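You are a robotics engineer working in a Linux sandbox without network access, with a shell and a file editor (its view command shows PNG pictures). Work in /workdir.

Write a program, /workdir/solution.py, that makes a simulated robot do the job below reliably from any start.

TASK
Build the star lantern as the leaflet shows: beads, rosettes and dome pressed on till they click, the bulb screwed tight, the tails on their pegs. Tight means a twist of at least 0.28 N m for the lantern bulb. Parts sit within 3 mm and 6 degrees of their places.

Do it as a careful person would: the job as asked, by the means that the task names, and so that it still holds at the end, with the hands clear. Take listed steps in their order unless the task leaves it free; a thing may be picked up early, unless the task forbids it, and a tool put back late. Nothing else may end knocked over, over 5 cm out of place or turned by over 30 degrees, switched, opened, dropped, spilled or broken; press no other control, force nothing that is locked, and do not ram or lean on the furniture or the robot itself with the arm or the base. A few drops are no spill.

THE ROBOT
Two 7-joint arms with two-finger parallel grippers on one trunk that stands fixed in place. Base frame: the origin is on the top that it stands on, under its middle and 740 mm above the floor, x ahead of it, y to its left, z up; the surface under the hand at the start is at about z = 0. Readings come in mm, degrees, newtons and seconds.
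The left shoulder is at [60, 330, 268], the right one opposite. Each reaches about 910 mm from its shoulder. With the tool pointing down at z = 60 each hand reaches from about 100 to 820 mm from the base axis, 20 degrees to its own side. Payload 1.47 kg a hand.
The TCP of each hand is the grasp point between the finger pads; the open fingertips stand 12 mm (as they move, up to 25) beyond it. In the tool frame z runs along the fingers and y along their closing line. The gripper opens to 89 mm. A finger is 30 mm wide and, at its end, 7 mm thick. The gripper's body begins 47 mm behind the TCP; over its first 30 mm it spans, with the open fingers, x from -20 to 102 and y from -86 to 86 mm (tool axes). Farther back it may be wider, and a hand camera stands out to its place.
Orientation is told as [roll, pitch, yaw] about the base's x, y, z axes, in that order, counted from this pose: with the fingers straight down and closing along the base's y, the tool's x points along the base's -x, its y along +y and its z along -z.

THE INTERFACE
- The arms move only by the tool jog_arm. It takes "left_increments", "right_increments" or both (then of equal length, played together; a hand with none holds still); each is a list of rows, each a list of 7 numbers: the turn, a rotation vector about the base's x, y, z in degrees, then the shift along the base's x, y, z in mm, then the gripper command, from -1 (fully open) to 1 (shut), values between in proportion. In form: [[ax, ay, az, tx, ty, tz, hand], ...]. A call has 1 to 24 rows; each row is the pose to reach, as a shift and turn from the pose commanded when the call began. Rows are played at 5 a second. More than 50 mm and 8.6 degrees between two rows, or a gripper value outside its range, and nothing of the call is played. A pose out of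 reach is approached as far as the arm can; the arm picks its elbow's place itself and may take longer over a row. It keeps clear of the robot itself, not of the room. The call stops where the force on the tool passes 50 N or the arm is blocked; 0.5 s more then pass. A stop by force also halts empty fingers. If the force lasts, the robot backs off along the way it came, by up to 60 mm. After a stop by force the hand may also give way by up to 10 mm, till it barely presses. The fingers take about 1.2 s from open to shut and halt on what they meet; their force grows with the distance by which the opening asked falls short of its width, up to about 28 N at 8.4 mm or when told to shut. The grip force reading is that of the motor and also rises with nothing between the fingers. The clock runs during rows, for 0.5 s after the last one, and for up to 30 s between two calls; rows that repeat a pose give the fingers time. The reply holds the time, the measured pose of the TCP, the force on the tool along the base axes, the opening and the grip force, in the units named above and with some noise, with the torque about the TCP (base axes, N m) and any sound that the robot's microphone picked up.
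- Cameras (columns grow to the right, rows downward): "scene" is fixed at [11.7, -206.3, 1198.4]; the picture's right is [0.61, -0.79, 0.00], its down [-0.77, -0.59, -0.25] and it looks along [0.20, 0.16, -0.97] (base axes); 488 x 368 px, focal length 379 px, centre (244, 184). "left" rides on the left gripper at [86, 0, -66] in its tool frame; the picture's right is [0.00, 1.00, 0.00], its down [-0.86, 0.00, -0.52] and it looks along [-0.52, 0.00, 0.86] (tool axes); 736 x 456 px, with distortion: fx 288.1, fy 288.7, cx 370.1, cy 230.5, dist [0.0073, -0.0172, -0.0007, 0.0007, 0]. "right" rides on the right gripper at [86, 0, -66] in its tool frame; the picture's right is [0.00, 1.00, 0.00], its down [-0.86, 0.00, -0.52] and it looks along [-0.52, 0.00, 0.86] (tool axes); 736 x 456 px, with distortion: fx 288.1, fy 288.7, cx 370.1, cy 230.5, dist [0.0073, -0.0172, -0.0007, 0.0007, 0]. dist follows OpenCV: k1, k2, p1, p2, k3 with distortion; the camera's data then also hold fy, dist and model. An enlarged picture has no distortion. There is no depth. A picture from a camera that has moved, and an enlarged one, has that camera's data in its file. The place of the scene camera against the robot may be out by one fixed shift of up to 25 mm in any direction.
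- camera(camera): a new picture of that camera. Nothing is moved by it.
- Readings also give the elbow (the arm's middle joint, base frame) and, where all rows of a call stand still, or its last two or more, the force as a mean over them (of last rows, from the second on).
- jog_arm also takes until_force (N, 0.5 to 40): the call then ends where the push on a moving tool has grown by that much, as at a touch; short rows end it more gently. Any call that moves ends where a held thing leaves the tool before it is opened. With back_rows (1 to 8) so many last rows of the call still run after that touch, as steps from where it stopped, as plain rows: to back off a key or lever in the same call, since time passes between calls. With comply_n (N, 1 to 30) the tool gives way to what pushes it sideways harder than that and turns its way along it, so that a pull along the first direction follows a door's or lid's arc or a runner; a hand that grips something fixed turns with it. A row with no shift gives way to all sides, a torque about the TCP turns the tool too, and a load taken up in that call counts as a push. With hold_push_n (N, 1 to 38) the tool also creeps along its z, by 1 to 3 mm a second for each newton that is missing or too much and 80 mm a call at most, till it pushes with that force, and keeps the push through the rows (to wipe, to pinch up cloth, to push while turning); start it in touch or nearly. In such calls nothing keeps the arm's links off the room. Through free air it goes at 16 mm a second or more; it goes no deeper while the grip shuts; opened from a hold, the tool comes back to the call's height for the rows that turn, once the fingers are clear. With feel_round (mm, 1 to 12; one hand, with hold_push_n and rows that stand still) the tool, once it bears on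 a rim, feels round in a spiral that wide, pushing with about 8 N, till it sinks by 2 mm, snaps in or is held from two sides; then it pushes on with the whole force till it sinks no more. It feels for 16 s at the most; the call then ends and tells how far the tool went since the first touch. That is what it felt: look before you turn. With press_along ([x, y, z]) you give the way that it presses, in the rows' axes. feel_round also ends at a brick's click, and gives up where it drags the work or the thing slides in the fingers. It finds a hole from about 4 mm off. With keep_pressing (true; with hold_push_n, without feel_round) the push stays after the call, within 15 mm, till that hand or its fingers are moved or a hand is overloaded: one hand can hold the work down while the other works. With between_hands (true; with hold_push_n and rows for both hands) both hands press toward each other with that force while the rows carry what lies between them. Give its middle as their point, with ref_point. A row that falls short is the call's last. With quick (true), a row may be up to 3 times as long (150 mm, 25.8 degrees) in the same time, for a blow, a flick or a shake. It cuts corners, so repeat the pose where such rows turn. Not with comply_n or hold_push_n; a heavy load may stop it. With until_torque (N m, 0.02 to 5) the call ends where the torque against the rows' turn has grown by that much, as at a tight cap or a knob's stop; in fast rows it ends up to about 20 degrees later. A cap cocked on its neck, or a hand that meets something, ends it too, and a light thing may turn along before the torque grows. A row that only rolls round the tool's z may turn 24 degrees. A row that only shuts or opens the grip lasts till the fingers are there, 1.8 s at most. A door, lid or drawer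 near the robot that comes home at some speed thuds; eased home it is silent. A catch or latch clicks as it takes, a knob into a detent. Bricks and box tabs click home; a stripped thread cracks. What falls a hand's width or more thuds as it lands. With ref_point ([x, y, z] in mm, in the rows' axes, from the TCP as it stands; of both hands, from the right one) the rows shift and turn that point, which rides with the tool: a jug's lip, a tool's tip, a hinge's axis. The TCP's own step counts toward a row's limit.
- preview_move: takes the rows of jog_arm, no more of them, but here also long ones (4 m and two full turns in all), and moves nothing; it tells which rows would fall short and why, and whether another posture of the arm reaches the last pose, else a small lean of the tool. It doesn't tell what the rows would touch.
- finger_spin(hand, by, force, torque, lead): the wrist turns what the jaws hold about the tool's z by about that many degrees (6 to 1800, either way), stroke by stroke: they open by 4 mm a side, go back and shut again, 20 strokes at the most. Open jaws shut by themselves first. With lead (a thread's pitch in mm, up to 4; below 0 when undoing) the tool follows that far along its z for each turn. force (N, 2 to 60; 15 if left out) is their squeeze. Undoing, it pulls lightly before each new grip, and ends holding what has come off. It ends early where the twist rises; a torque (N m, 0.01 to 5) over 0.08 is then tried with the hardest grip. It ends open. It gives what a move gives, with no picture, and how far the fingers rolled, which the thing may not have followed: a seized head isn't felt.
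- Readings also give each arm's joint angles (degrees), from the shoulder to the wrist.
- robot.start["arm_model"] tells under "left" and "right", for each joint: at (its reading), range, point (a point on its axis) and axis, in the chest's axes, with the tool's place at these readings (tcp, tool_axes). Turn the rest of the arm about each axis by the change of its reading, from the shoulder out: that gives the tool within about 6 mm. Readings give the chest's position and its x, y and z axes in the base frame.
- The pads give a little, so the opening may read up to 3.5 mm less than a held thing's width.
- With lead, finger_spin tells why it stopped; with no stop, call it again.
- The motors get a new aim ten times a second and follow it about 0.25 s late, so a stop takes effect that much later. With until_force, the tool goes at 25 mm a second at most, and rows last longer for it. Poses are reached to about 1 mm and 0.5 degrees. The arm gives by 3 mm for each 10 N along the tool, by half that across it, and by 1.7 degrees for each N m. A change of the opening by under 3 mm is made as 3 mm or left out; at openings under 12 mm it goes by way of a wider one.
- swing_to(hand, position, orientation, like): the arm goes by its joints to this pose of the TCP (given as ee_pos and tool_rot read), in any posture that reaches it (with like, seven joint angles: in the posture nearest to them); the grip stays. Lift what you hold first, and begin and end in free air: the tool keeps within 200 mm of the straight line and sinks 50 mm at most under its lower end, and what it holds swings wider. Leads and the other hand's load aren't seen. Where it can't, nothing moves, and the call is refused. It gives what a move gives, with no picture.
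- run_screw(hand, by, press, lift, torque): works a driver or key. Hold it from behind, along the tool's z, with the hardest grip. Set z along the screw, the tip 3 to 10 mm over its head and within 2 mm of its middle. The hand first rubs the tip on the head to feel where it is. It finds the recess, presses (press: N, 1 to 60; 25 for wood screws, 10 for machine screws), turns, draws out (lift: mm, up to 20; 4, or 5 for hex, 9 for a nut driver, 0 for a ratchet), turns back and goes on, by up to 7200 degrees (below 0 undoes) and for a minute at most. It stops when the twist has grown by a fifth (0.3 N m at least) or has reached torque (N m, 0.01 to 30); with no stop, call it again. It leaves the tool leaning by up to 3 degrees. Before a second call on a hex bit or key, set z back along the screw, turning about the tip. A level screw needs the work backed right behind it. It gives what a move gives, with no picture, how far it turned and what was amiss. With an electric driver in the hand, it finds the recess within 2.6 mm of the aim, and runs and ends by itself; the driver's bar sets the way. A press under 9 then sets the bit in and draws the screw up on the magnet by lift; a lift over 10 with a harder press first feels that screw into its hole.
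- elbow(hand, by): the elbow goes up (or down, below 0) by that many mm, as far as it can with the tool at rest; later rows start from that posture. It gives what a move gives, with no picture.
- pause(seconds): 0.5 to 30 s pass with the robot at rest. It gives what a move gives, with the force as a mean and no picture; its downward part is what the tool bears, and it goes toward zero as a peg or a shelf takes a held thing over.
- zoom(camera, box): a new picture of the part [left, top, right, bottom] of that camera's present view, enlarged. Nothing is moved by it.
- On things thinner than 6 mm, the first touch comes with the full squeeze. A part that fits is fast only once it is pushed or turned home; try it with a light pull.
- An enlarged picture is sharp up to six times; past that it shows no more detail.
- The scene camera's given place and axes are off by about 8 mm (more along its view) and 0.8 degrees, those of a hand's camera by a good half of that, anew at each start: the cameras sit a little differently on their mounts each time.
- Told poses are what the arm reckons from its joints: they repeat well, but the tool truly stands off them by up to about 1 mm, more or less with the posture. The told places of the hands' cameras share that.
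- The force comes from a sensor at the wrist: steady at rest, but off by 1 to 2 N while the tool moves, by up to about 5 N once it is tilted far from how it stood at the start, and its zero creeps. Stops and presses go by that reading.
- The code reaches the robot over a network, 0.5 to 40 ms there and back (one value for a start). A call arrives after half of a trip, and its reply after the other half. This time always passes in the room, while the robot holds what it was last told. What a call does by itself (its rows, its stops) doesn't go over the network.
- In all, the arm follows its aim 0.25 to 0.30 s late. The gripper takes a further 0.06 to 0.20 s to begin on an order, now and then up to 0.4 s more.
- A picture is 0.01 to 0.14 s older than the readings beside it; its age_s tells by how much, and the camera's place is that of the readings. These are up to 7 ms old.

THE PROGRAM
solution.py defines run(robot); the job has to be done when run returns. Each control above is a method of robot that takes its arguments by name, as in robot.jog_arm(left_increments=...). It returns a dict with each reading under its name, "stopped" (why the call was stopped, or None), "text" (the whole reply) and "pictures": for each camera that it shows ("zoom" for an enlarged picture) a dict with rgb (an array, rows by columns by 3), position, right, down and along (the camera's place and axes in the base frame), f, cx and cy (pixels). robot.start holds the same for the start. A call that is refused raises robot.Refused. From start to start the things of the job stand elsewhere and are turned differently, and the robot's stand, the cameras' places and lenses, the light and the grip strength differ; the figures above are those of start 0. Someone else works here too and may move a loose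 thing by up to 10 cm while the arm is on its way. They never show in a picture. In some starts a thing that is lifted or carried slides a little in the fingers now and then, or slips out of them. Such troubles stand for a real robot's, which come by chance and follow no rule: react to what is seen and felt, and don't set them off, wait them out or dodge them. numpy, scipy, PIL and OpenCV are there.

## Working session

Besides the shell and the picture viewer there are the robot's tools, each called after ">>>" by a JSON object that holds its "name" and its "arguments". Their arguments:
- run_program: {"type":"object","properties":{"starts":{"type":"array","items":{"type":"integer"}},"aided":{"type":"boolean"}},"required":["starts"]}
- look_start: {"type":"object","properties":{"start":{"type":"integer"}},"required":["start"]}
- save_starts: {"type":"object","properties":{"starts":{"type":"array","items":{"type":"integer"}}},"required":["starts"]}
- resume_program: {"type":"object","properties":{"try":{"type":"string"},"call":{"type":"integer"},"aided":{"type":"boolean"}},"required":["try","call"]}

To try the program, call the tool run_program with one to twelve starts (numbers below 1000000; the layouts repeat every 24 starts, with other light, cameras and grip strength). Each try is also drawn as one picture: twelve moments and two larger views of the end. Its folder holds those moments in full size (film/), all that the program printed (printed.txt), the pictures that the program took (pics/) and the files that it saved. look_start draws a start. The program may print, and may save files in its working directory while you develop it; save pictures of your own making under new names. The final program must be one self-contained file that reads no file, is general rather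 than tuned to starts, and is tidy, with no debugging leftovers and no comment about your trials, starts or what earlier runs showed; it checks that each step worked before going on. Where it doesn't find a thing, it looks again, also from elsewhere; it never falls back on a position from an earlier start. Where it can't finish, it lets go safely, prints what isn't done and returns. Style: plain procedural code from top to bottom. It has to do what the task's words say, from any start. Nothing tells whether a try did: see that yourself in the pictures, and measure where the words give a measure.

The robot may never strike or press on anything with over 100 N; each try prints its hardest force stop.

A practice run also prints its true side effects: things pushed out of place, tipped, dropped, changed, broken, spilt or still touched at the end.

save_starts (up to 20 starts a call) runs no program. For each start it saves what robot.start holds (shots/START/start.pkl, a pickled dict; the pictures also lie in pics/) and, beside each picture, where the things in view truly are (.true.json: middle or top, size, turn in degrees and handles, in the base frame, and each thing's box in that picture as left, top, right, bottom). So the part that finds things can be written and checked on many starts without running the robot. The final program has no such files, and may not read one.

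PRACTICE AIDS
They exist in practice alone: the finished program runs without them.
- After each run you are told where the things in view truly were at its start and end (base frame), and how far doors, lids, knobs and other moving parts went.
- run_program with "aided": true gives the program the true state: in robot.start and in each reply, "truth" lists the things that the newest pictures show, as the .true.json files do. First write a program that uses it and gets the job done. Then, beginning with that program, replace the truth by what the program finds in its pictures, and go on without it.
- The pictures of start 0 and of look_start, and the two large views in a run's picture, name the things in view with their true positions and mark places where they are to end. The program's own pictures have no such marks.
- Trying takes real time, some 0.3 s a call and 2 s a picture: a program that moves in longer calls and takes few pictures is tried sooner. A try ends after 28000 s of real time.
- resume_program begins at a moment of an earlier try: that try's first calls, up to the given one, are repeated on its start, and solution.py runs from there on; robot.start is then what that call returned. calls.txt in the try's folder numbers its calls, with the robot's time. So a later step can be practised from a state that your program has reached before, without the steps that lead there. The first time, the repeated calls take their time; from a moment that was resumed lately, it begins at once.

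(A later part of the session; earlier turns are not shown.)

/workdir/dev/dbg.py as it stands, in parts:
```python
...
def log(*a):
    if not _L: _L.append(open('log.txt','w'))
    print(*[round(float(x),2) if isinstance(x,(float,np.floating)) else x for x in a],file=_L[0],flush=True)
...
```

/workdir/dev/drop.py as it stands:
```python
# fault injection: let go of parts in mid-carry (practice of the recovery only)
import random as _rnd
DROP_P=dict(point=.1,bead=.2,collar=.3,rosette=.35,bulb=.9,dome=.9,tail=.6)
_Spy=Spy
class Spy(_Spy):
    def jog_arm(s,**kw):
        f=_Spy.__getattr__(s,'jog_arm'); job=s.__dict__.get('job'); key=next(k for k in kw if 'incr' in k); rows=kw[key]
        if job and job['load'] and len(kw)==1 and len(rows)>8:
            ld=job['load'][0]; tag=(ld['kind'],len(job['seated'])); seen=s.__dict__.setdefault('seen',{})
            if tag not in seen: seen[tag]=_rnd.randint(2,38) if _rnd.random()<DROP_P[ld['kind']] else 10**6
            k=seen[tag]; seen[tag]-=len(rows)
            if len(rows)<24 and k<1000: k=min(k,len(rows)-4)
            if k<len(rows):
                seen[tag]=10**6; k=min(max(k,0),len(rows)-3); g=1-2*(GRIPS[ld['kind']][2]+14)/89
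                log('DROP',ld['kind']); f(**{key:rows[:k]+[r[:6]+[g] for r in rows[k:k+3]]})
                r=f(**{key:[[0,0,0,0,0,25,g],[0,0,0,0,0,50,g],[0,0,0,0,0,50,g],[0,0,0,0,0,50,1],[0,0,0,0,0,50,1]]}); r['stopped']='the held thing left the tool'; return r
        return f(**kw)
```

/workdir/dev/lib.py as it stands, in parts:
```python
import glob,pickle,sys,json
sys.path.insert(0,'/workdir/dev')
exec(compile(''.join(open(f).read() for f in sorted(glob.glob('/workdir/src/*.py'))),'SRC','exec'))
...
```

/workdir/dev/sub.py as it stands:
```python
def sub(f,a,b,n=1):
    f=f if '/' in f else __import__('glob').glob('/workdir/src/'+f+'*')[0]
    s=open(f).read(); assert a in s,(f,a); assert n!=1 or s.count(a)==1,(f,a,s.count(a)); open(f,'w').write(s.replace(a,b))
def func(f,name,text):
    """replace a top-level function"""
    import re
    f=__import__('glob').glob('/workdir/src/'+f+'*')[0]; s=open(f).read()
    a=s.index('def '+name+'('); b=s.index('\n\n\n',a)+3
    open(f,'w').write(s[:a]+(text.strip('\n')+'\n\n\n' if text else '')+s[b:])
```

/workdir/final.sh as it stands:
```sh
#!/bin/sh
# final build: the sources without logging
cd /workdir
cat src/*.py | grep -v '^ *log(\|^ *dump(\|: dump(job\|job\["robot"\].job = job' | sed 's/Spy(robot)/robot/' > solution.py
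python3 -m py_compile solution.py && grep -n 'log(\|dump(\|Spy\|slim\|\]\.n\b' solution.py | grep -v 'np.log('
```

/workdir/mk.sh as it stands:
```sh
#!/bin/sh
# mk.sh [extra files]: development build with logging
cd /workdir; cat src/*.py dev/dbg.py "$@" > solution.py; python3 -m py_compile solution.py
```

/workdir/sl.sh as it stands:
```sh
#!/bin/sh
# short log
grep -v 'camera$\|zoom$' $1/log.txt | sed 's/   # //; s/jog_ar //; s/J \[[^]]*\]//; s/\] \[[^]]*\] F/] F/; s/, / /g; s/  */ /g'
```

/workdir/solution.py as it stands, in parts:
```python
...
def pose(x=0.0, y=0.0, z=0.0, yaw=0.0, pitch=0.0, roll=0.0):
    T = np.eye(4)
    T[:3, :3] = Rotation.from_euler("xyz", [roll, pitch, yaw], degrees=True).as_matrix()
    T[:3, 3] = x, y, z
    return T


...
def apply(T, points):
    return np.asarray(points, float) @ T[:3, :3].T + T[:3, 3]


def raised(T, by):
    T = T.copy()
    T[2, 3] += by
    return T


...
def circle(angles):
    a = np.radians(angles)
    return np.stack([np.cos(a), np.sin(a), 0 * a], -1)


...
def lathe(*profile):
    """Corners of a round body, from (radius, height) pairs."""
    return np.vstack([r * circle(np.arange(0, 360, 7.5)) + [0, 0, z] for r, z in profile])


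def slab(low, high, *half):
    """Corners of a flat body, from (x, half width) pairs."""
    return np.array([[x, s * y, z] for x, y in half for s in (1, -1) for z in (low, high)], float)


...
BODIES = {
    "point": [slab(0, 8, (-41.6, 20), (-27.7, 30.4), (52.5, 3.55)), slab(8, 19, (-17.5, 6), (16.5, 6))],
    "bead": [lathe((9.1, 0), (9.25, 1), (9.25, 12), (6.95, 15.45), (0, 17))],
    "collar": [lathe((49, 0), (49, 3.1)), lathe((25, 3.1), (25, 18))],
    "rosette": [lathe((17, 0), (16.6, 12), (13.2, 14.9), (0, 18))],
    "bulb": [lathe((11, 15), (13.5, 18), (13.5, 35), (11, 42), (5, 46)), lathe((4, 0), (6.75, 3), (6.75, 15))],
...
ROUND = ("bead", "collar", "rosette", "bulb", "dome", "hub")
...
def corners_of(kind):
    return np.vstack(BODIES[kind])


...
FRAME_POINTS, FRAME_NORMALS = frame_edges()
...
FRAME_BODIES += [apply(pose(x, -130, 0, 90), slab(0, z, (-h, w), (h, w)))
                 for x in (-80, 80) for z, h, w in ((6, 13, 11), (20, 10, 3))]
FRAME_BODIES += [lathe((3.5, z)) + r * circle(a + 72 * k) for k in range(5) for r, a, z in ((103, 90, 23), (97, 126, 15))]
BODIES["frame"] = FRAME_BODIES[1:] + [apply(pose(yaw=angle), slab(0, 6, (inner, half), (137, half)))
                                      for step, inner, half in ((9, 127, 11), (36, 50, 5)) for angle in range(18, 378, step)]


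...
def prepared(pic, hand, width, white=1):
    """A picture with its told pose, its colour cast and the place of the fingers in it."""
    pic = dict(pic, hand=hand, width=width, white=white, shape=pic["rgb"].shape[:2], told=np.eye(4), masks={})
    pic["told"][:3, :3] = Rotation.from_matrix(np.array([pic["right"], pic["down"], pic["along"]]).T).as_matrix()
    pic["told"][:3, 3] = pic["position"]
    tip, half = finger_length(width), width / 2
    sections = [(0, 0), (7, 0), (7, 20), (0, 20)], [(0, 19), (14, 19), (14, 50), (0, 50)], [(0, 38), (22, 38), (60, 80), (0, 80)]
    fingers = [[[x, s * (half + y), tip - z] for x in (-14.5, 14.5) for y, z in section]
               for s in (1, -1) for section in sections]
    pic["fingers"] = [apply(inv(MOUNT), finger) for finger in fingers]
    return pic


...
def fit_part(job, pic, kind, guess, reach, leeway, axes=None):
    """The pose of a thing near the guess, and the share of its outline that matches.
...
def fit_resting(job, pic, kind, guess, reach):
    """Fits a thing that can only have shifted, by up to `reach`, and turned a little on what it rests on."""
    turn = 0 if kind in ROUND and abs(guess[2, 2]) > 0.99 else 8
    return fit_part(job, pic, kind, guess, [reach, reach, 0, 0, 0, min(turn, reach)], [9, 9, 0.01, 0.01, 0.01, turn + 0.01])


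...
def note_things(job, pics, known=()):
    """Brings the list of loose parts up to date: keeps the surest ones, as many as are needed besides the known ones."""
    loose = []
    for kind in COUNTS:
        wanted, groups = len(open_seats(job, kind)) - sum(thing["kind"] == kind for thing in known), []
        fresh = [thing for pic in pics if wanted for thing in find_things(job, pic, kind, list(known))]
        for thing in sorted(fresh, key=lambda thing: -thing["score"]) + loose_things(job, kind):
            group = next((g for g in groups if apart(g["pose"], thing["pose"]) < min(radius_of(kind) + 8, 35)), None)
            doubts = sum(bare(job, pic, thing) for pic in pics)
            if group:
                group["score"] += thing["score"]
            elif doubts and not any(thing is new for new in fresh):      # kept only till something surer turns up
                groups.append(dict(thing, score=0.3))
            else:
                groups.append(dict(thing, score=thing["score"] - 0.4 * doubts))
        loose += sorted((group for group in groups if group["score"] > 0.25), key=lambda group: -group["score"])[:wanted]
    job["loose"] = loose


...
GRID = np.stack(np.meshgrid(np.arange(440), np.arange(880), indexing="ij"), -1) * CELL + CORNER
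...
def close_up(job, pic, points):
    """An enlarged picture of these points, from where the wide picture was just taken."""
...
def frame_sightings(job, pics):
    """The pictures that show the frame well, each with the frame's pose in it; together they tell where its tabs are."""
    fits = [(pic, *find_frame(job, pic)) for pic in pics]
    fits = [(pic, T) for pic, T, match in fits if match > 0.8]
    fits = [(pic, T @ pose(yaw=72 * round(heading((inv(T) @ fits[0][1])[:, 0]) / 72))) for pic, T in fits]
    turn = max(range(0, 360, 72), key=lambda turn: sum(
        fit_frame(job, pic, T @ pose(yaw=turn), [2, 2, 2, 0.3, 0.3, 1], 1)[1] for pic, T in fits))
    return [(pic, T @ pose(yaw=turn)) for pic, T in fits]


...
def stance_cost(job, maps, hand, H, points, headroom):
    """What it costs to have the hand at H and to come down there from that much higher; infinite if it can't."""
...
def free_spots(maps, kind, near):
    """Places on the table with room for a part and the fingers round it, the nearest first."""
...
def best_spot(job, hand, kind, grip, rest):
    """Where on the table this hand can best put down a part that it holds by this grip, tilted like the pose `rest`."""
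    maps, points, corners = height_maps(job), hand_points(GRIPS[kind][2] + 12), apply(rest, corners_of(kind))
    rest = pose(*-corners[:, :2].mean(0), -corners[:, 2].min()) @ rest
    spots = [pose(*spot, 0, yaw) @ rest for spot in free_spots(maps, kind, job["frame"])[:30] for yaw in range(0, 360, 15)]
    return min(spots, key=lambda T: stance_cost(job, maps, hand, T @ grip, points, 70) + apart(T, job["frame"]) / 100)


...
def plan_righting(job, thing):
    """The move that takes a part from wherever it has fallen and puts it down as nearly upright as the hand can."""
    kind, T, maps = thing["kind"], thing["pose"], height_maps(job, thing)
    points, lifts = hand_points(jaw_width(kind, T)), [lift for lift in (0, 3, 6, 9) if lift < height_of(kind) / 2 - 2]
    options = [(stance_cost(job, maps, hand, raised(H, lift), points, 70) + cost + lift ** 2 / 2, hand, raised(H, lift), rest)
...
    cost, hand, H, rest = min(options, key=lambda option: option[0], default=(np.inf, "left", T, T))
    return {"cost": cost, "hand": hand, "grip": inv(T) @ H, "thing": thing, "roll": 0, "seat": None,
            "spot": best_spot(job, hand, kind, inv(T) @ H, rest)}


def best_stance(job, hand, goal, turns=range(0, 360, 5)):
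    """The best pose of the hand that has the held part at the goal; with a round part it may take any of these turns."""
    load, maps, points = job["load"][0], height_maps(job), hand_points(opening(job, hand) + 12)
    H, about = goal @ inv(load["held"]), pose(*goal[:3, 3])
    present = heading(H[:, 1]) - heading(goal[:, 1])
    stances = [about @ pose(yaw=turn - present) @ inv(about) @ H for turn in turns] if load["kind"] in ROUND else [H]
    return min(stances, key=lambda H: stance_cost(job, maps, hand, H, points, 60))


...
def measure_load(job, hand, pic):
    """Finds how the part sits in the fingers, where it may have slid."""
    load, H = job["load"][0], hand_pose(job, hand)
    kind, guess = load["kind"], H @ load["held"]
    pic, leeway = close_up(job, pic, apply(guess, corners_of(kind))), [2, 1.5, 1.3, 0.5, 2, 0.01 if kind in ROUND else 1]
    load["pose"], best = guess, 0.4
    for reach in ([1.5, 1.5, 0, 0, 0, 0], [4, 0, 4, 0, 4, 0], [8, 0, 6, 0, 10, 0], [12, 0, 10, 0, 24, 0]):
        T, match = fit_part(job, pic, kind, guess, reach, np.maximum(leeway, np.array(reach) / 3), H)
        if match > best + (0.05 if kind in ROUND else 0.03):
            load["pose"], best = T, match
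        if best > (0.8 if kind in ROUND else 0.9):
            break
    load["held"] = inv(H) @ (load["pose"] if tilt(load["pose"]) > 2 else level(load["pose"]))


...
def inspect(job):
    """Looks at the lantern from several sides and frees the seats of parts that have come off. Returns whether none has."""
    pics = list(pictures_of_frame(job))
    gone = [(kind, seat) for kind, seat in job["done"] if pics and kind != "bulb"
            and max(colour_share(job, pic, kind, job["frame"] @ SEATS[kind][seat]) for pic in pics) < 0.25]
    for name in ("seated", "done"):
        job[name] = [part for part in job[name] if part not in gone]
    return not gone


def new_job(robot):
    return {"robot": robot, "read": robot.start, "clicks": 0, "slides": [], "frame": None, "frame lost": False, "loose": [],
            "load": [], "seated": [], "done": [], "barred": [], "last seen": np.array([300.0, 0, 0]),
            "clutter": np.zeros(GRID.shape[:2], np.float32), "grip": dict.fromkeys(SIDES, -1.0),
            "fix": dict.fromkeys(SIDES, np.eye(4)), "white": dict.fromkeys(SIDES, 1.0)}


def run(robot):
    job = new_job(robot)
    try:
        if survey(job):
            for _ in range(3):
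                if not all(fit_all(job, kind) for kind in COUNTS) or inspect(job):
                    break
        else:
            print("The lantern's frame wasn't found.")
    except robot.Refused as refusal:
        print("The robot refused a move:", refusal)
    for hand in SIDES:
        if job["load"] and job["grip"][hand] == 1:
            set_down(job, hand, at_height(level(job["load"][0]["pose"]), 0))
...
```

```bash
cd /workdir && cat > /tmp/e.py <<'E'
import sys; sys.path.insert(0,'/workdir/dev')
from sub import *
sub('20','''FRAME_BODIES = [lathe((137, 6)), lathe((19, 20), (19, 41))]
FRAME_BODIES += [apply(pose(x, -130, 0, 90), slab(0, z, (-h, w), (h, w)))
                 for x in (-80, 80) for z, h, w in ((6, 13, 11), (20, 10, 3))]
FRAME_BODIES += [lathe((3.5, z)) + r * circle(a + 72 * k) for k in range(5) for r, a, z in ((103, 90, 23), (97, 126, 15))]
BODIES["frame"] = FRAME_BODIES[1:] + [apply(pose(yaw=angle), slab(0, 6, (inner, half), (137, half)))
                                      for step, inner, half in ((9, 127, 11), (36, 50, 5)) for angle in range(18, 378, step)]
''','''HUB = [lathe((19, 20), (19, 41))]
TABS = [apply(pose(x, -130, 0, 90), slab(0, z, (-h, w), (h, w)))
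        for x in (-80, 80) for z, h, w in ((6, 13, 11), (20, 10, 3))]
PEGS = [lathe((3.5, z)) + r * circle(a + 72 * k) for k in range(5) for r, a, z in ((103, 90, 23), (97, 126, 15))]
RIM = [apply(pose(yaw=angle), slab(0, 6, (127, 11), (137, 11))) for angle in range(0, 360, 9)]
SPOKES = [apply(pose(yaw=angle), slab(0, 6, (50, 5), (137, 5))) for angle in range(18, 360, 36)]
BODIES["frame"] = HUB + TABS + PEGS + RIM + SPOKES
FRAME_BODIES = HUB + TABS + PEGS + [lathe((137, 6))]        # as an obstacle it has no gaps
''')
sub('30','''    sections = [(0, 0), (7, 0), (7, 20), (0, 20)], [(0, 19), (14, 19), (14, 50), (0, 50)], [(0, 38), (22, 38), (60, 80), (0, 80)]
''','''    sections = ([(0, 0), (7, 0), (7, 20), (0, 20)], [(0, 19), (14, 19), (14, 50), (0, 50)],
                [(0, 38), (22, 38), (60, 80), (0, 80)])
''')
sub('40','''    return fit_part(job, pic, kind, guess, [reach, reach, 0, 0, 0, min(turn, reach)], [9, 9, 0.01, 0.01, 0.01, turn + 0.01])
''','''    leeway = [9, 9, 0.01, 0.01, 0.01, turn + 0.01]
    return fit_part(job, pic, kind, guess, [reach, reach, 0, 0, 0, min(turn, reach)], leeway)
''')
sub('45','Brings the list of loose parts up to date: keeps the surest ones, as many as are needed besides the known ones.','Updates the list of loose parts: keeps the surest ones, as many as are needed besides the known ones.')
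sub('45','''        loose += sorted((group for group in groups if group["score"] > 0.25), key=lambda group: -group["score"])[:wanted]
''','''        groups.sort(key=lambda group: -group["score"])
        loose += [group for group in groups[:wanted] if group["score"] > 0.25]
''')
sub('70',"The pictures that show the frame well, each with the frame's pose in it; together they tell where its tabs are.","The pictures that show the frame well, each with its pose; together they tell where its tabs are.")
sub('75','''    spots = [pose(*spot, 0, yaw) @ rest for spot in free_spots(maps, kind, job["frame"])[:30] for yaw in range(0, 360, 15)]
''','''    spots = [pose(*spot, 0, yaw) @ rest
             for spot in free_spots(maps, kind, job["frame"])[:30] for yaw in range(0, 360, 15)]
''')
sub('75','''    options = [(stance_cost(job, maps, hand, raised(H, lift), points, 70) + cost + lift ** 2 / 2, hand, raised(H, lift), rest)
               for H, rest, cost in fallen_grips(maps, kind, T) for hand in SIDES for lift in lifts]
''','''    grips = [(raised(H, lift), rest, cost + lift ** 2 / 2)
             for H, rest, cost in fallen_grips(maps, kind, T) for lift in lifts]
    options = [(stance_cost(job, maps, hand, H, points, 70) + cost, hand, H, rest)
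               for H, rest, cost in grips for hand in SIDES]
''')
sub('75',"The best pose of the hand that has the held part at the goal; with a round part it may take any of these turns.","The hand's best pose with the held part at the goal; with a round part it may take any of these turns.")
sub('80','''    pic, leeway = close_up(job, pic, apply(guess, corners_of(kind))), [2, 1.5, 1.3, 0.5, 2, 0.01 if kind in ROUND else 1]
''','''    pic = close_up(job, pic, apply(guess, corners_of(kind)))
    leeway = [2, 1.5, 1.3, 0.5, 2, 0.01 if kind in ROUND else 1]
''')
sub('90',"Looks at the lantern from several sides and frees the seats of parts that have come off. Returns whether none has.","Looks the lantern over and frees the seats of parts that have come off. Returns whether none has.")
func('90','new_job','''def new_job(robot):
    return {
        "robot": robot,
        "read": robot.start,                            # the latest readings
        "grip": dict.fromkeys(SIDES, -1.0),             # the latest gripper commands
        "clicks": 0,                                    # how many have been heard
        "fix": dict.fromkeys(SIDES, np.eye(4)),         # each camera's true pose in its told one
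        "white": dict.fromkeys(SIDES, 1.0),             # each camera's colour cast
        "frame": None,                                  # the pose of the lantern's frame
        "frame lost": False,
        "slides": [],                                   # the kinds for which the lantern was slid or needn't be
        "clutter": np.zeros(GRID.shape[:2], np.float32),
        "loose": [],                                    # parts that lie about
        "load": [],                                     # the part in a hand, if there is one
        "last seen": np.array([300.0, 0, 0]),           # where a search begins
        "seated": [],                                   # (kind, seat) of the parts that have been put on
        "done": [],                                     # those of them that have been checked and are fast
        "barred": [],                                   # (hand, pose) where a move has failed
    }
''')
E
python3 /tmp/e.py; ./final.sh; awk 'length>120' solution.py; cat > dev/shift.py <<'E'
# fault injection: the believed place of the frame jumps, as if the frame had been moved
import random as _r2
_pick=pick; _at={_r2.randint(1,8),_r2.randint(9,20)}; _cnt=[0]
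def pick(job,*a):
    ok=_pick(job,*a); _cnt[0]+=1
    if _cnt[0] in _at:
        d=_r2.uniform(25,70)*circle(_r2.uniform(-70,70)); log('FRAMEJUMP',d)
        job['frame']=job['home']=pose(*d)@job['frame']@pose(yaw=_r2.uniform(-20,20))
    return ok
E
sed -i 's/^DROP_P=.*/DROP_P=dict(point=.2,bead=.15,collar=.4,rosette=.15,bulb=.5,dome=.4,tail=.3)/' dev/drop.py; ./mk.sh dev/drop.py dev/shift.py
```

```text
(no output)
```

>>> {"name": "run_program", "arguments": {"starts": [1,2,4,5,6,8,10,11], "aided": true}}

```text
start 1: the program ran to its end; ended at 1949 s after 992 calls; force stops 0; side effects: none; picture: runs/037_start1/film.png
truly, at the start (base frame, mm): lantern frame middle [377.0, -106.0, 21.0], turned -88.0 degrees; red star point middle [522.0, 389.0, 10.0], turned 84.0 degrees; red star point middle [246.0, 129.0, 10.0], turned -10.0 degrees; red star point middle [642.0, 236.0, 10.0], turned -3.0 degrees; red star point middle [236.0, 444.0, 10.0], turned -113.0 degrees; red star point middle [268.0, 283.0, 10.0], turned -59.0 degrees; blue collar middle [412.0, 277.0, 9.0], turned -90.0 degrees; pink lantern tail middle [442.0, 151.0, 7.0], turned -89.0 degrees; pink lantern tail middle [392.0, 481.0, 7.0], turned 136.0 degrees; yellow bead middle [466.0, -298.0, 9.0], turned -3.0 degrees; green rosette middle [181.0, -192.0, 9.0], turned -74.0 degrees; yellow bead middle [545.0, -287.0, 9.0], turned 72.0 degrees; green rosette middle [252.0, -306.0, 9.0], turned -160.0 degrees; yellow bead middle [155.0, -296.0, 9.0], turned -22.0 degrees; green rosette middle [506.0, -383.0, 9.0], turned 170.0 degrees; yellow bead middle [287.0, -440.0, 9.0], turned 44.0 degrees
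truly, at the end (base frame, mm): lantern frame middle [377.0, -109.0, 21.0], turned -89.0 degrees; red star point middle [460.0, -108.0, 16.0], turned 1.0 degrees; red star point middle [406.0, -183.0, 16.0], turned -71.0 degrees; red star point middle [404.0, -34.0, 16.0], turned 73.0 degrees; red star point middle [317.0, -65.0, 16.0], turned 144.0 degrees; red star point middle [318.0, -156.0, 16.0], turned -143.0 degrees; blue collar middle [381.0, -110.0, 23.0], turned -148.0 degrees; pink lantern tail middle [213.0, -33.0, 11.0], turned -178.0 degrees; pink lantern tail middle [216.0, -193.0, 11.0], turned -179.0 degrees; yellow bead middle [411.0, -11.0, 23.0], turned 133.0 degrees; green rosette middle [352.0, -202.0, 15.0], turned 136.0 degrees; yellow bead middle [296.0, -50.0, 23.0], turned 156.0 degrees; green rosette middle [283.0, -111.0, 15.0], turned -70.0 degrees; yellow bead middle [483.0, -108.0, 23.0], turned -96.0 degrees; green rosette middle [349.0, -18.0, 15.0], turned -140.0 degrees; yellow bead middle [298.0, -171.0, 23.0], turned 110.0 degrees
The lantern is built.

start 2: the program ran to its end; ended at 1390 s after 691 calls; force stops 0; side effects: none; picture: runs/037_start2/film.png
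truly, at the start (base frame, mm): lantern frame middle [284.0, -192.0, 21.0], turned 173.0 degrees; red star point middle [384.0, 79.0, 10.0], turned -112.0 degrees; red star point middle [200.0, 365.0, 10.0], turned -62.0 degrees; red star point middle [501.0, 171.0, 10.0], turned -87.0 degrees; blue collar middle [372.0, 376.0, 9.0], turned 86.0 degrees; pink lantern tail middle [402.0, 219.0, 7.0], turned -47.0 degrees; pink lantern tail middle [545.0, 332.0, 7.0], turned -178.0 degrees; yellow bead middle [544.0, -481.0, 9.0], turned -164.0 degrees; green rosette middle [88.0, -485.0, 9.0], turned 179.0 degrees; yellow bead middle [264.0, -416.0, 9.0], turned 165.0 degrees; green rosette middle [321.0, -430.0, 9.0], turned -24.0 degrees; yellow bead middle [486.0, -183.0, 9.0], turned -94.0 degrees; green rosette middle [129.0, -542.0, 9.0], turned -177.0 degrees; yellow bead middle [335.0, -378.0, 9.0], turned -80.0 degrees; green rosette middle [480.0, -282.0, 9.0], turned 151.0 degrees; yellow bead middle [516.0, -541.0, 9.0], turned -49.0 degrees
truly, at the end (base frame, mm): lantern frame middle [283.0, -195.0, 21.0], turned 172.0 degrees; red star point middle [338.0, -142.0, 16.0], turned 46.0 degrees; red star point middle [272.0, -277.0, 16.0], turned -98.0 degrees; red star point middle [246.0, -129.0, 16.0], turned 118.0 degrees; red star point middle [205.0, -212.0, 16.0], turned -170.0 degrees; red star point middle [353.0, -234.0, 16.0], turned -26.0 degrees; blue collar middle [283.0, -199.0, 23.0], turned -37.0 degrees; pink lantern tail middle [227.0, -22.0, 11.0], turned 82.0 degrees; pink lantern tail middle [387.0, -45.0, 11.0], turned 81.0 degrees; yellow bead middle [375.0, -244.0, 23.0], turned 154.0 degrees; green rosette middle [215.0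, -268.0, 15.0], turned -93.0 degrees; yellow bead middle [268.0, -300.0, 23.0], turned -85.0 degrees; green rosette middle [378.0, -182.0, 15.0], turned 1.0 degrees; yellow bead middle [235.0, -107.0, 23.0], turned -25.0 degrees; green rosette middle [196.0, -156.0, 15.0], turned 83.0 degrees; yellow bead middle [181.0, -216.0, 23.0], turned 18.0 degrees
The lantern is built.

start 4: the program ran to its end; ended at 1279 s after 631 calls; force stops 0; side effects: none; picture: runs/037_start4/film.png
truly, at the start (base frame, mm): lantern frame middle [359.0, -225.0, 21.0], turned -90.0 degrees; red star point middle [259.0, 85.0, 10.0], turned 4.0 degrees; red star point middle [189.0, 193.0, 10.0], turned -160.0 degrees; red star point middle [422.0, -1.0, 10.0], turned -40.0 degrees; red star point middle [218.0, 381.0, 10.0], turned -144.0 degrees; red star point middle [552.0, 152.0, 10.0], turned -4.0 degrees; blue collar middle [378.0, 128.0, 9.0], turned -178.0 degrees; pink lantern tail middle [520.0, 231.0, 7.0], turned 173.0 degrees; pink lantern tail middle [498.0, 344.0, 7.0], turned -65.0 degrees; yellow bead middle [506.0, -469.0, 9.0], turned 95.0 degrees; green rosette middle [280.0, -499.0, 9.0], turned 155.0 degrees; yellow bead middle [370.0, -559.0, 9.0], turned -86.0 degrees; green rosette middle [218.0, -543.0, 9.0], turned 62.0 degrees; yellow bead middle [330.0, -485.0, 9.0], turned 174.0 degrees; green rosette middle [356.0, -620.0, 9.0], turned 73.0 degrees; yellow bead middle [533.0, -556.0, 9.0], turned -36.0 degrees
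truly, at the end (base frame, mm): lantern frame middle [359.0, -227.0, 21.0], turned -91.0 degrees; red star point middle [441.0, -229.0, 16.0], turned -2.0 degrees; red star point middle [298.0, -272.0, 16.0], turned -145.0 degrees; red star point middle [388.0, -153.0, 16.0], turned 71.0 degrees; red star point middle [300.0, -180.0, 16.0], turned 143.0 degrees; red star point middle [385.0, -302.0, 16.0], turned -73.0 degrees; blue collar middle [363.0, -228.0, 23.0], turned 146.0 degrees; pink lantern tail middle [198.0, -144.0, 11.0], turned 179.0 degrees; pink lantern tail middle [195.0, -304.0, 11.0], turned 179.0 degrees; yellow bead middle [281.0, -165.0, 23.0], turned 122.0 degrees; green rosette middle [335.0, -135.0, 15.0], turned -113.0 degrees; yellow bead middle [392.0, -326.0, 23.0], turned -157.0 degrees; green rosette middle [440.0, -286.0, 15.0], turned 144.0 degrees; yellow bead middle [466.0, -230.0, 23.0], turned 157.0 degrees; green rosette middle [266.0, -225.0, 15.0], turned 174.0 degrees; yellow bead middle [397.0, -130.0, 23.0], turned 70.0 degrees
The lantern is built.

start 5: the program ran to its end; ended at 1371 s after 660 calls; force stops 0; side effects: none; picture: runs/037_start5/film.png
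truly, at the start (base frame, mm): lantern frame middle [269.0, 244.0, 21.0], turned 93.0 degrees; red star point middle [312.0, 489.0, 10.0], turned 169.0 degrees; red star point middle [116.0, 584.0, 10.0], turned 161.0 degrees; red star point middle [181.0, 473.0, 10.0], turned -83.0 degrees; red star point middle [112.0, 719.0, 10.0], turned 20.0 degrees; red star point middle [475.0, 445.0, 10.0], turned -179.0 degrees; blue collar middle [513.0, 593.0, 9.0], turned -50.0 degrees; pink lantern tail middle [307.0, 628.0, 7.0], turned 66.0 degrees; pink lantern tail middle [404.0, 759.0, 7.0], turned -71.0 degrees; yellow bead middle [236.0, 60.0, 9.0], turned -131.0 degrees; green rosette middle [162.0, -13.0, 9.0], turned -117.0 degrees; yellow bead middle [524.0, 5.0, 9.0], turned 83.0 degrees; green rosette middle [461.0, -130.0, 9.0], turned 59.0 degrees; yellow bead middle [487.0, 186.0, 9.0], turned 79.0 degrees; green rosette middle [298.0, -152.0, 9.0], turned -113.0 degrees; yellow bead middle [480.0, -181.0, 9.0], turned -179.0 degrees
truly, at the end (base frame, mm): lantern frame middle [302.0, 229.0, 21.0], turned 94.0 degrees; red star point middle [269.0, 302.0, 16.0], turned 112.0 degrees; red star point middle [359.0, 279.0, 16.0], turned 40.0 degrees; red star point middle [219.0, 224.0, 16.0], turned -176.0 degrees; red star point middle [365.0, 187.0, 16.0], turned -32.0 degrees; red star point middle [279.0, 153.0, 16.0], turned -104.0 degrees; blue collar middle [299.0, 229.0, 23.0], turned -52.0 degrees; pink lantern tail middle [459.0, 320.0, 11.0], turned 4.0 degrees; pink lantern tail middle [470.0, 160.0, 11.0], turned 4.0 degrees; yellow bead middle [386.0, 174.0, 23.0], turned -96.0 degrees; green rosette middle [322.0, 323.0, 15.0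], turned -26.0 degrees; yellow bead middle [273.0, 129.0, 23.0], turned 174.0 degrees; green rosette middle [334.0, 139.0, 15.0], turned 81.0 degrees; yellow bead middle [260.0, 325.0, 23.0], turned 157.0 degrees; green rosette middle [395.0, 235.0, 15.0], turned -132.0 degrees; yellow bead middle [196.0, 222.0, 23.0], turned -86.0 degrees
The lantern is built.

start 6: the program ran to its end; ended at 1354 s after 661 calls; force stops 0; side effects: none; picture: runs/037_start6/film.png
truly, at the start (base frame, mm): lantern frame middle [359.0, -125.0, 21.0], turned -90.0 degrees; red star point middle [266.0, 150.0, 10.0], turned -176.0 degrees; red star point middle [148.0, 163.0, 10.0], turned -78.0 degrees; red star point middle [175.0, 301.0, 10.0], turned 28.0 degrees; red star point middle [249.0, 442.0, 10.0], turned 26.0 degrees; red star point middle [428.0, 92.0, 10.0], turned 29.0 degrees; blue collar middle [413.0, 242.0, 9.0], turned -90.0 degrees; pink lantern tail middle [551.0, 312.0, 7.0], turned -112.0 degrees; pink lantern tail middle [302.0, 284.0, 7.0], turned -69.0 degrees; yellow bead middle [505.0, -338.0, 9.0], turned -15.0 degrees; green rosette middle [152.0, -504.0, 9.0], turned 107.0 degrees; yellow bead middle [672.0, -354.0, 9.0], turned 109.0 degrees; green rosette middle [608.0, -315.0, 9.0], turned -132.0 degrees; yellow bead middle [144.0, -203.0, 9.0], turned -115.0 degrees; green rosette middle [344.0, -302.0, 9.0], turned -107.0 degrees; yellow bead middle [476.0, -294.0, 9.0], turned -148.0 degrees
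truly, at the end (base frame, mm): lantern frame middle [356.0, -126.0, 21.0], turned -93.0 degrees; red star point middle [298.0, -78.0, 16.0], turned 141.0 degrees; red star point middle [294.0, -170.0, 16.0], turned -147.0 degrees; red star point middle [379.0, -202.0, 16.0], turned -75.0 degrees; red star point middle [438.0, -131.0, 16.0], turned -3.0 degrees; blue collar middle [359.0, -127.0, 23.0], turned -138.0 degrees; pink lantern tail middle [198.0, -38.0, 11.0], turned 177.0 degrees; pink lantern tail middle [189.0, -197.0, 11.0], turned 177.0 degrees; yellow bead middle [386.0, -226.0, 23.0], turned 116.0 degrees; green rosette middle [441.0, -74.0, 15.0], turned -160.0 degrees; yellow bead middle [273.0, -183.0, 23.0], turned 141.0 degrees; green rosette middle [324.0, -217.0, 15.0], turned -104.0 degrees; yellow bead middle [279.0, -62.0, 23.0], turned 145.0 degrees; green rosette middle [334.0, -33.0, 15.0], turned -104.0 degrees; yellow bead middle [462.0, -132.0, 23.0], turned -139.0 degrees; green rosette middle [435.0, -188.0, 15.0], turned 128.0 degrees
The lantern is built.

start 8: the program ran to its end; ended at 1755 s after 912 calls; force stops 0; side effects: none; picture: runs/037_start8/film.png
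truly, at the start (base frame, mm): lantern frame middle [382.0, 381.0, 21.0], turned -88.0 degrees; red star point middle [110.0, 908.0, 10.0], turned 15.0 degrees; red star point middle [199.0, 734.0, 10.0], turned -75.0 degrees; red star point middle [104.0, 556.0, 10.0], turned 171.0 degrees; red star point middle [632.0, 849.0, 10.0], turned 28.0 degrees; red star point middle [440.0, 644.0, 10.0], turned 92.0 degrees; blue collar middle [388.0, 787.0, 9.0], turned 34.0 degrees; pink lantern tail middle [524.0, 775.0, 7.0], turned -91.0 degrees; pink lantern tail middle [286.0, 935.0, 7.0], turned -140.0 degrees; yellow bead middle [574.0, 171.0, 9.0], turned 37.0 degrees; green rosette middle [221.0, 129.0, 9.0], turned -112.0 degrees; yellow bead middle [401.0, 123.0, 9.0], turned 148.0 degrees; green rosette middle [341.0, 25.0, 9.0], turned -54.0 degrees; yellow bead middle [238.0, -25.0, 9.0], turned 117.0 degrees; green rosette middle [301.0, 142.0, 9.0], turned 77.0 degrees; yellow bead middle [562.0, 38.0, 9.0], turned -65.0 degrees
truly, at the end (base frame, mm): lantern frame middle [382.0, 382.0, 21.0], turned -87.0 degrees; red star point middle [405.0, 458.0, 16.0], turned 76.0 degrees; red star point middle [324.0, 333.0, 16.0], turned -141.0 degrees; red star point middle [319.0, 425.0, 16.0], turned 147.0 degrees; red star point middle [414.0, 310.0, 16.0], turned -69.0 degrees; red star point middle [463.0, 387.0, 16.0], turned 3.0 degrees; blue collar middle [386.0, 382.0, 23.0], turned -43.0 degrees; pink lantern tail middle [215.0, 451.0, 11.0], turned -176.0 degrees; pink lantern tail middle [224.0, 292.0, 11.0], turned -177.0 degrees; yellow bead middle [306.0, 317.0, 23.0], turned 137.0 degrees; green rosette middle [361.0, 288.0, 15.0],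 turned -55.0 degrees; yellow bead middle [299.0, 438.0, 23.0], turned 132.0 degrees; green rosette middle [350.0, 472.0, 15.0], turned -17.0 degrees; yellow bead middle [411.0, 482.0, 23.0], turned -106.0 degrees; green rosette middle [460.0, 444.0, 15.0], turned 147.0 degrees; yellow bead middle [488.0, 388.0, 23.0], turned -32.0 degrees
The lantern is built.

start 10: the program ran to its end; ended at 1337 s after 639 calls; force stops 0; side effects: none; picture: runs/037_start10/film.png
truly, at the start (base frame, mm): lantern frame middle [359.0, -125.0, 21.0], turned -90.0 degrees; red star point middle [295.0, 81.0, 10.0], turned 84.0 degrees; red star point middle [183.0, 126.0, 10.0], turned 123.0 degrees; red star point middle [427.0, 269.0, 10.0], turned 27.0 degrees; red star point middle [227.0, 402.0, 10.0], turned 173.0 degrees; red star point middle [417.0, 127.0, 10.0], turned -12.0 degrees; blue collar middle [638.0, 254.0, 9.0], turned -118.0 degrees; pink lantern tail middle [399.0, 494.0, 7.0], turned 6.0 degrees; pink lantern tail middle [536.0, 378.0, 7.0], turned -87.0 degrees; yellow bead middle [460.0, 56.0, 9.0], turned -124.0 degrees; green rosette middle [335.0, -441.0, 9.0], turned -13.0 degrees; yellow bead middle [103.0, -128.0, 9.0], turned 69.0 degrees; green rosette middle [197.0, -506.0, 9.0], turned 65.0 degrees; yellow bead middle [498.0, -465.0, 9.0], turned -131.0 degrees; green rosette middle [263.0, -370.0, 9.0], turned -138.0 degrees; yellow bead middle [335.0, -308.0, 9.0], turned -28.0 degrees
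truly, at the end (base frame, mm): lantern frame middle [359.0, -128.0, 21.0], turned -90.0 degrees; red star point middle [441.0, -128.0, 16.0], turned 0.0 degrees; red star point middle [299.0, -82.0, 16.0], turned 144.0 degrees; red star point middle [299.0, -175.0, 16.0], turned -144.0 degrees; red star point middle [386.0, -203.0, 16.0], turned -72.0 degrees; blue collar middle [363.0, -129.0, 23.0], turned -162.0 degrees; pink lantern tail middle [197.0, -47.0, 11.0], turned 179.0 degrees; pink lantern tail middle [196.0, -208.0, 11.0], turned 180.0 degrees; green rosette middle [441.0, -186.0, 15.0], turned 24.0 degrees; yellow bead middle [394.0, -227.0, 23.0], turned -78.0 degrees; green rosette middle [333.0, -36.0, 15.0], turned 173.0 degrees; yellow bead middle [466.0, -129.0, 23.0], turned -86.0 degrees; green rosette middle [441.0, -72.0, 15.0], turned -88.0 degrees; yellow bead middle [279.0, -189.0, 23.0], turned 4.0 degrees; green rosette middle [332.0, -221.0, 15.0], turned -20.0 degrees; yellow bead middle [280.0, -67.0, 23.0], turned 86.0 degrees
The lantern is built.

start 11: the program ran to its end; ended at 1318 s after 637 calls; force stops 0; side effects: none; picture: runs/037_start11/film.png
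truly, at the start (base frame, mm): lantern frame middle [358.0, -124.0, 21.0], turned -92.0 degrees; red star point middle [543.0, 272.0, 10.0], turned -62.0 degrees; red star point middle [283.0, 149.0, 10.0], turned 169.0 degrees; red star point middle [263.0, 298.0, 10.0], turned -60.0 degrees; red star point middle [250.0, 478.0, 10.0], turned -46.0 degrees; red star point middle [406.0, 146.0, 10.0], turned -163.0 degrees; blue collar middle [112.0, 48.0, 9.0], turned -85.0 degrees; pink lantern tail middle [504.0, 398.0, 7.0], turned -4.0 degrees; pink lantern tail middle [499.0, 511.0, 7.0], turned -169.0 degrees; yellow bead middle [344.0, -457.0, 9.0], turned -7.0 degrees; green rosette middle [381.0, -386.0, 9.0], turned -140.0 degrees; yellow bead middle [249.0, -309.0, 9.0], turned -144.0 degrees; green rosette middle [534.0, -449.0, 9.0], turned -60.0 degrees; yellow bead middle [306.0, -425.0, 9.0], turned -95.0 degrees; green rosette middle [483.0, -313.0, 9.0], turned 69.0 degrees; yellow bead middle [384.0, -439.0, 9.0], turned 108.0 degrees
truly, at the end (base frame, mm): lantern frame middle [359.0, -127.0, 21.0], turned -94.0 degrees; red star point middle [392.0, -54.0, 16.0], turned 68.0 degrees; red star point middle [302.0, -77.0, 16.0], turned 140.0 degrees; red star point middle [440.0, -134.0, 16.0], turned -4.0 degrees; red star point middle [380.0, -204.0, 16.0], turned -76.0 degrees; red star point middle [295.0, -168.0, 16.0], turned -149.0 degrees; blue collar middle [362.0, -127.0, 23.0], turned -137.0 degrees; pink lantern tail middle [191.0, -195.0, 11.0], turned 176.0 degrees; pink lantern tail middle [202.0, -35.0, 11.0], turned 176.0 degrees; yellow bead middle [386.0, -228.0, 23.0], turned 82.0 degrees; green rosette middle [339.0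, -33.0, 15.0], turned -112.0 degrees; yellow bead middle [465.0, -135.0, 23.0], turned 67.0 degrees; green rosette middle [436.0, -190.0, 15.0], turned -55.0 degrees; yellow bead middle [274.0, -182.0, 23.0], turned -40.0 degrees; green rosette middle [325.0, -217.0, 15.0], turned 95.0 degrees; yellow bead middle [283.0, -61.0, 23.0], turned 83.0 degrees
The lantern is built.
```

```bash
cd /workdir; for s in 1 8; do python3 dev/rep.py runs/037_start$s | sed 's/chk([^)]*)//g; s/\[inspect.*//; s/calib[^ ]* //; s/any@[0-9]*(z-\?[01] t[0-4] [^)]*)/ok/g; s/\(frm@[0-9]*([^)]*) \)\{3,\}/FRM /g; s/  */ /g' | cut -c1-2000; done; grep -h inspect runs/037*/log.txt
```

```text
037_start1 found20 min2.4 .|@72 poL c3 held@83(-.5 -.1 -3.0 t0 m.89) |@87 poL c4 DROP any@119(z6 t7 .91/.67) |@119 poL c4* ok |@149 poL c3 [FRAMEJUMP [ 41.07 -46.04 -. ]] FRM [refound [-45.12 -41.8 .03 .01 -.05 3.17]] any@205(z4 t5 .94/.82) |@205 poL c1* ok .|@250 poL c6 DROP any@282(z5 t7 .95/.86) |@282 poR c3* ok .|@332 poL c79* held@344(.0 .0 .0 t0 m.40) |@348 poR c3 [FRAMEJUMP [52.84 2.66 . ]] FRM [refound [ 19.59 -53.32 .16 -. -.09 .91]] any@391(z3 t4 .96/.74) |@391 poR c3 held@401(-2.0 -.1 1.2 t3 m.89) |@405 beR c3 t6.5 <snap> |@422 beR c4 DROP any@451(z15 t128 .96/.86) |@451 beR c80* held@460(.2 1.0 -.2 t66 m.95) any@484(z9 t88 .94/.88) |@484 beL c20* held@492(.2 .4 .1 t30 m.90) ok +++|@565 beR c32* +|@598 coL c3 DROP STOP@606(SLIP) ok .++|@679 roR c12 t8.7 <snap> ++|@725 buR c1 DROP sit(7.3 m.83 c1.00) sit(7.2 m.90 c1.00) sit(7.1 m.93 c1.00) any@760(z53 t143 .82/.56) |@760 buL c83* held@771(.0 .0 .0 t72 m.40) sit(7.2 m.75 c1.00) sit(7.3 m.83 c1.00) sit(6.1 m.35 c.98) SHORT@797 any@797(z18 t37 .38/.17 v1) any@803(z23 t67 .37/.23 v1) SHORT@807 any@827(z14 t90 .82/.89) |@827 buL c10* sit(7.2 m.73 c1.00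) sit(7.3 m.89 c1.00) sit(7.1 m.92 c1.00) ok |@868 buR c1 spin400 spin461 [gap 1.04 .94] +|@920 taR c3 DROP ok .|@966 taL c4 
037_start8 found20 min1.6 ....|@112 poL c21* |@126 poL c3 [FRAMEJUMP [58.82 16.56 . ]] FRM [refound [ 2.07 -61.18 -.34 .03 .02 -12.2 ]] ok .+|@198 beL c3 DROP any@228(z15 t127 .97/.93) |@228 beL c77* held@237(-.3 -.4 -.8 t61 m.89) any@260(z15 t127 .95/.90) |@260 beL c77* held@268(.3 .6 -.7 t61 m.93) any@291(z9 t90 .96/.94) |@291 beL c17* held@301(.7 .0 .4 t30 m.94) ok ++|@356 beL c3 [FRAMEJUMP [ 16.94 -41.99 -. ]] FRM [refound [-43.76 -1.8 -.45 .07 -. -5.83]] ok ++|@424 coL c3 DROP any@453(z17 t20 .98/.92) |@453 coL c1* ok .|@504 roL c10 DROP any@533(z20 t123 .96/.75) |@533 roL c111* held@542(.5 .6 -1.0 t102 m.99) any@565(z16 t90 .93/.81) |@565 roL c18* held@577(-.0 .0 .2 t18 m.67) ok ++++|@663 roL c12 DROP any@693(z9 t28 .95/.67) |@693 roL c15* ok +|@738 buL c0 spin400 spin460 [gap 1.07 .93] |@773 doL c14 DROP ok +|@821 taL c4 DROP ok |@855 taL c4 held@866(9.8 .1 1.3 t4 m.46) held@869(-9.6 -.2 -2.8 t4 m.45) held@872(-.3 -.1 .4 t0 m.44) |@876 taL c15* |@891 taL c6 
inspect 3 [] [0.53, 0.79, 0.55, 0.93, 0.0, 0.79, 0.88]
inspect 3 [] [0.64, 0.77, 0.52, 0.91, 0.0, 0.76, 0.87]
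inspect 3 [] [0.54, 0.77, 0.54, 0.9, 0.0, 0.77, 0.86]
inspect 3 [] [0.64, 0.84, 0.54, 0.92, 0.0, 0.76, 0.87]
inspect 3 [] [0.52, 0.83, 0.54, 0.92, 0.0, 0.74, 0.88]
inspect 3 [] [0.68, 0.83, 0.53, 0.94, 0.0, 0.73, 0.89]
inspect 3 [] [0.64, 0.83, 0.53, 0.91, 0.0, 0.76, 0.86]
inspect 3 [] [0.52, 0.81, 0.54, 0.93, 0.0, 0.77, 0.88]
```

```bash
cd /workdir && ./sl.sh runs/037_start8 | awk '/^85[3-9] /{f=1} f' | head -30 | cut -c1-150; cd dev; cat t42.py; python3 t42.py 2 037_start8/866 037_start1/344
```

```text
853 t1657 l [502.2 813.7 126.3] F [0.9 0.2 -1.2] Tz 0.0 w 88.8 0.1 
anyway tail [516.76 791.35 0.1 ] 0.8 0.92 0.67 3
PLAN tail 3.92 left [516.86 791.34] lean 0.0 0 seat 0 None
856 t1664 l [362.4 662.6 190.2] F [1.3 0.4 -1.1] Tz 0.01 w 33.3 0.1 
857 t1665 swing_ l [378.1 648.4 189.7] F [0.8 0.6 -1.0] Tz 0.0 w 33.3 0.0 
858 t1668 l [516.4 786.9 96.9] F [0.9 0.1 -1.3] Tz 0.01 w 33.3 0.0 
check tail [ 0.35 -0.27 0. -0. -0. -0.78] 0.8 0.93
860 t1669 l [515.5 788.0 49.3] F [0.8 0.2 -1.0] Tz 0.01 w 33.3 0.1 
861 t1671 l {'until_force': 6} [515.9 786.6 26.0] F [0.7 0.0 -1.2] Tz 0.01 w 33.3 0.0 
862 t1672 l [515.9 786.8 27.2] F [0.9 0.4 -0.6] Tz 0.01 w 20.1 27.9 
863 t1678 l [339.6 539.7 69.6] F [1.1 0.2 -0.8] Tz 0.0 w 20.1 27.4 
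864 t1681 l [247.6 454.0 56.3] F [1.0 0.0 -1.0] Tz 0.01 w 20.1 28.1 
frame [ 0.22 -0.13 -0.27 0.05 -0.01 0.04] 0.97
held tail [9.85 0.13 1.33] tilt 3.56 0.46
867 t1682 l [259.6 455.4 55.6] F [0.9 0.1 -1.5] Tz 0.0 w 20.1 27.7 
frame [-0.18 0. -0.37 0.04 -0.01 0.01] 0.92
held tail [-9.64 -0.16 -2.81] tilt 4.02 0.45
870 t1683 l [247.1 454.3 58.1] F [0.9 0.2 -1.0] Tz 0.01 w 20.1 28.1 
frame [ 0.01 -0.14 -0.26 0.05 -0.01 -0. ] 0.98
held tail [-0.3 -0.06 0.36] tilt 0.13 0.44
873 t1688 l {'until_force': 4} [247.4 453.4 33.5] F [0.9 0.4 -0.6] Tz 0.01 w 20.1 27.6 stopped in row 20: FORCE
touch [ 0.27 -0.55 -0.22]
874 t1690 l [247.4 453.4 33.5] F [0.8 0.2 -0.9] Tz 0.0 w 32.4 0.1 
875 t1691 l [247.1 453.4 93.3] F [0.9 0.1 -1.1] Tz 0.0 w 32.4 0.1 
frame [ 0.32 0.13 -0.44 0.06 -0.03 -0.02] 0.98
sits tail 0 [ 0.13 0.67 -0. -0. 0. 0.68] 0.66 0.89
PLAN tail 14.67 left [314.04 958.62] lean 0.0 0 seat None [451.19 607.78]
877 t1693 l [246.6 455.0 189.9] F [1.0 0.2 -0.8] Tz 0.0 w 32.4 0.1 
878 t1696 swing_ l [227.8 746.6 190.0] F [1.1 0.1 -1.1] Tz 0.0 w 32.4 0.0 
879 t1700 l [310.3 957.1 97.8] F [0.9 0.1 -0.9] Tz 0.01 w 32.4 0.1 
# show run pictures: RUN/N ...
from lib import *
ims=[]
for a in sys.argv[2:]:
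    r,n=a.split('/'); job=run_job('/workdir/runs/'+r)
    for k in range(int(n),int(n)+40):
        try: pic,H=run_pic(job,k); break
        except ValueError: pass
    im=(255*(pic['rgb'][:,:,::-1]/255)**.8).astype(np.uint8).copy(); im=cv2.resize(im,(736,456)); cv2.putText(im,r[-2:]+'/%d'%k,(5,20),0,.7,(0,255,255),2); ims.append(im)
c=int(sys.argv[1]); mont(ims,c,'/workdir/pics/a.png',2/c*.95)
```

View /workdir/pics/a.png

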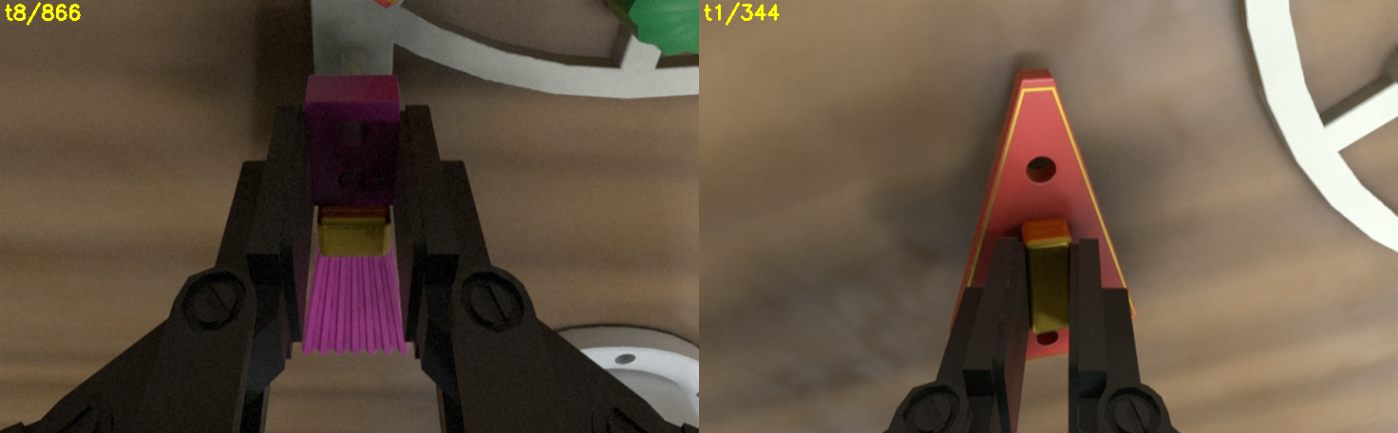

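```bash
cd /workdir && python3 - <<'E'
import glob,re,numpy as np,collections
D=collections.defaultdict(list)
for f in sorted(glob.glob('runs/03[4-7]_*/log.txt')):
    n=0
    for l in open(f):
        m=re.match(r' +# (\d+)',l)
        if m: n=m.group(1)
        if l.startswith('PLAN'): seat='seat None' not in l
        if l.startswith('held') and seat:
            v=[float(x) for x in re.findall(r'-?\d+\.\d*',l)]; D[l.split()[1]].append((v[4],np.linalg.norm(v[:3]),v[3],f[6:-8].replace('_start','s')+'/'+n))
for k,s in D.items():
    m=np.array([x[0] for x in s]); print(k,len(s),np.percentile(m,[0,5,25,50,100]),'shift>2:',[(round(x[0],2),round(float(x[1]),1)) for x in s if x[1]>2 and x[0]<.75],'low:',[x[3] for x in s if x[0]<.55])
E
```

```text
point 174 [0.71 0.75 0.83 0.89 1.  ] shift>2: [(0.74, 2.0), (0.71, 4.0)] low: []
bead 164 [0.79 0.89 0.93 0.94 1.  ] shift>2: [] low: []
collar 32 [0.86   0.891  0.9475 0.96   0.99  ] shift>2: [] low: []
rosette 165 [0.63  0.752 0.79  0.81  0.95 ] shift>2: [] low: []
bulb 28 [0.85  0.894 0.95  0.965 1.   ] shift>2: [] low: []
dome 29 [0.59  0.598 0.9   0.92  0.96 ] shift>2: [(0.61, 4.2)] low: []
tail 58 [0.44   0.5025 0.7425 0.805  0.97  ] shift>2: [(0.46, 9.9), (0.45, 10.0)] low: ['34s109/475', '37s8/866', '37s8/869', '37s8/872']
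```

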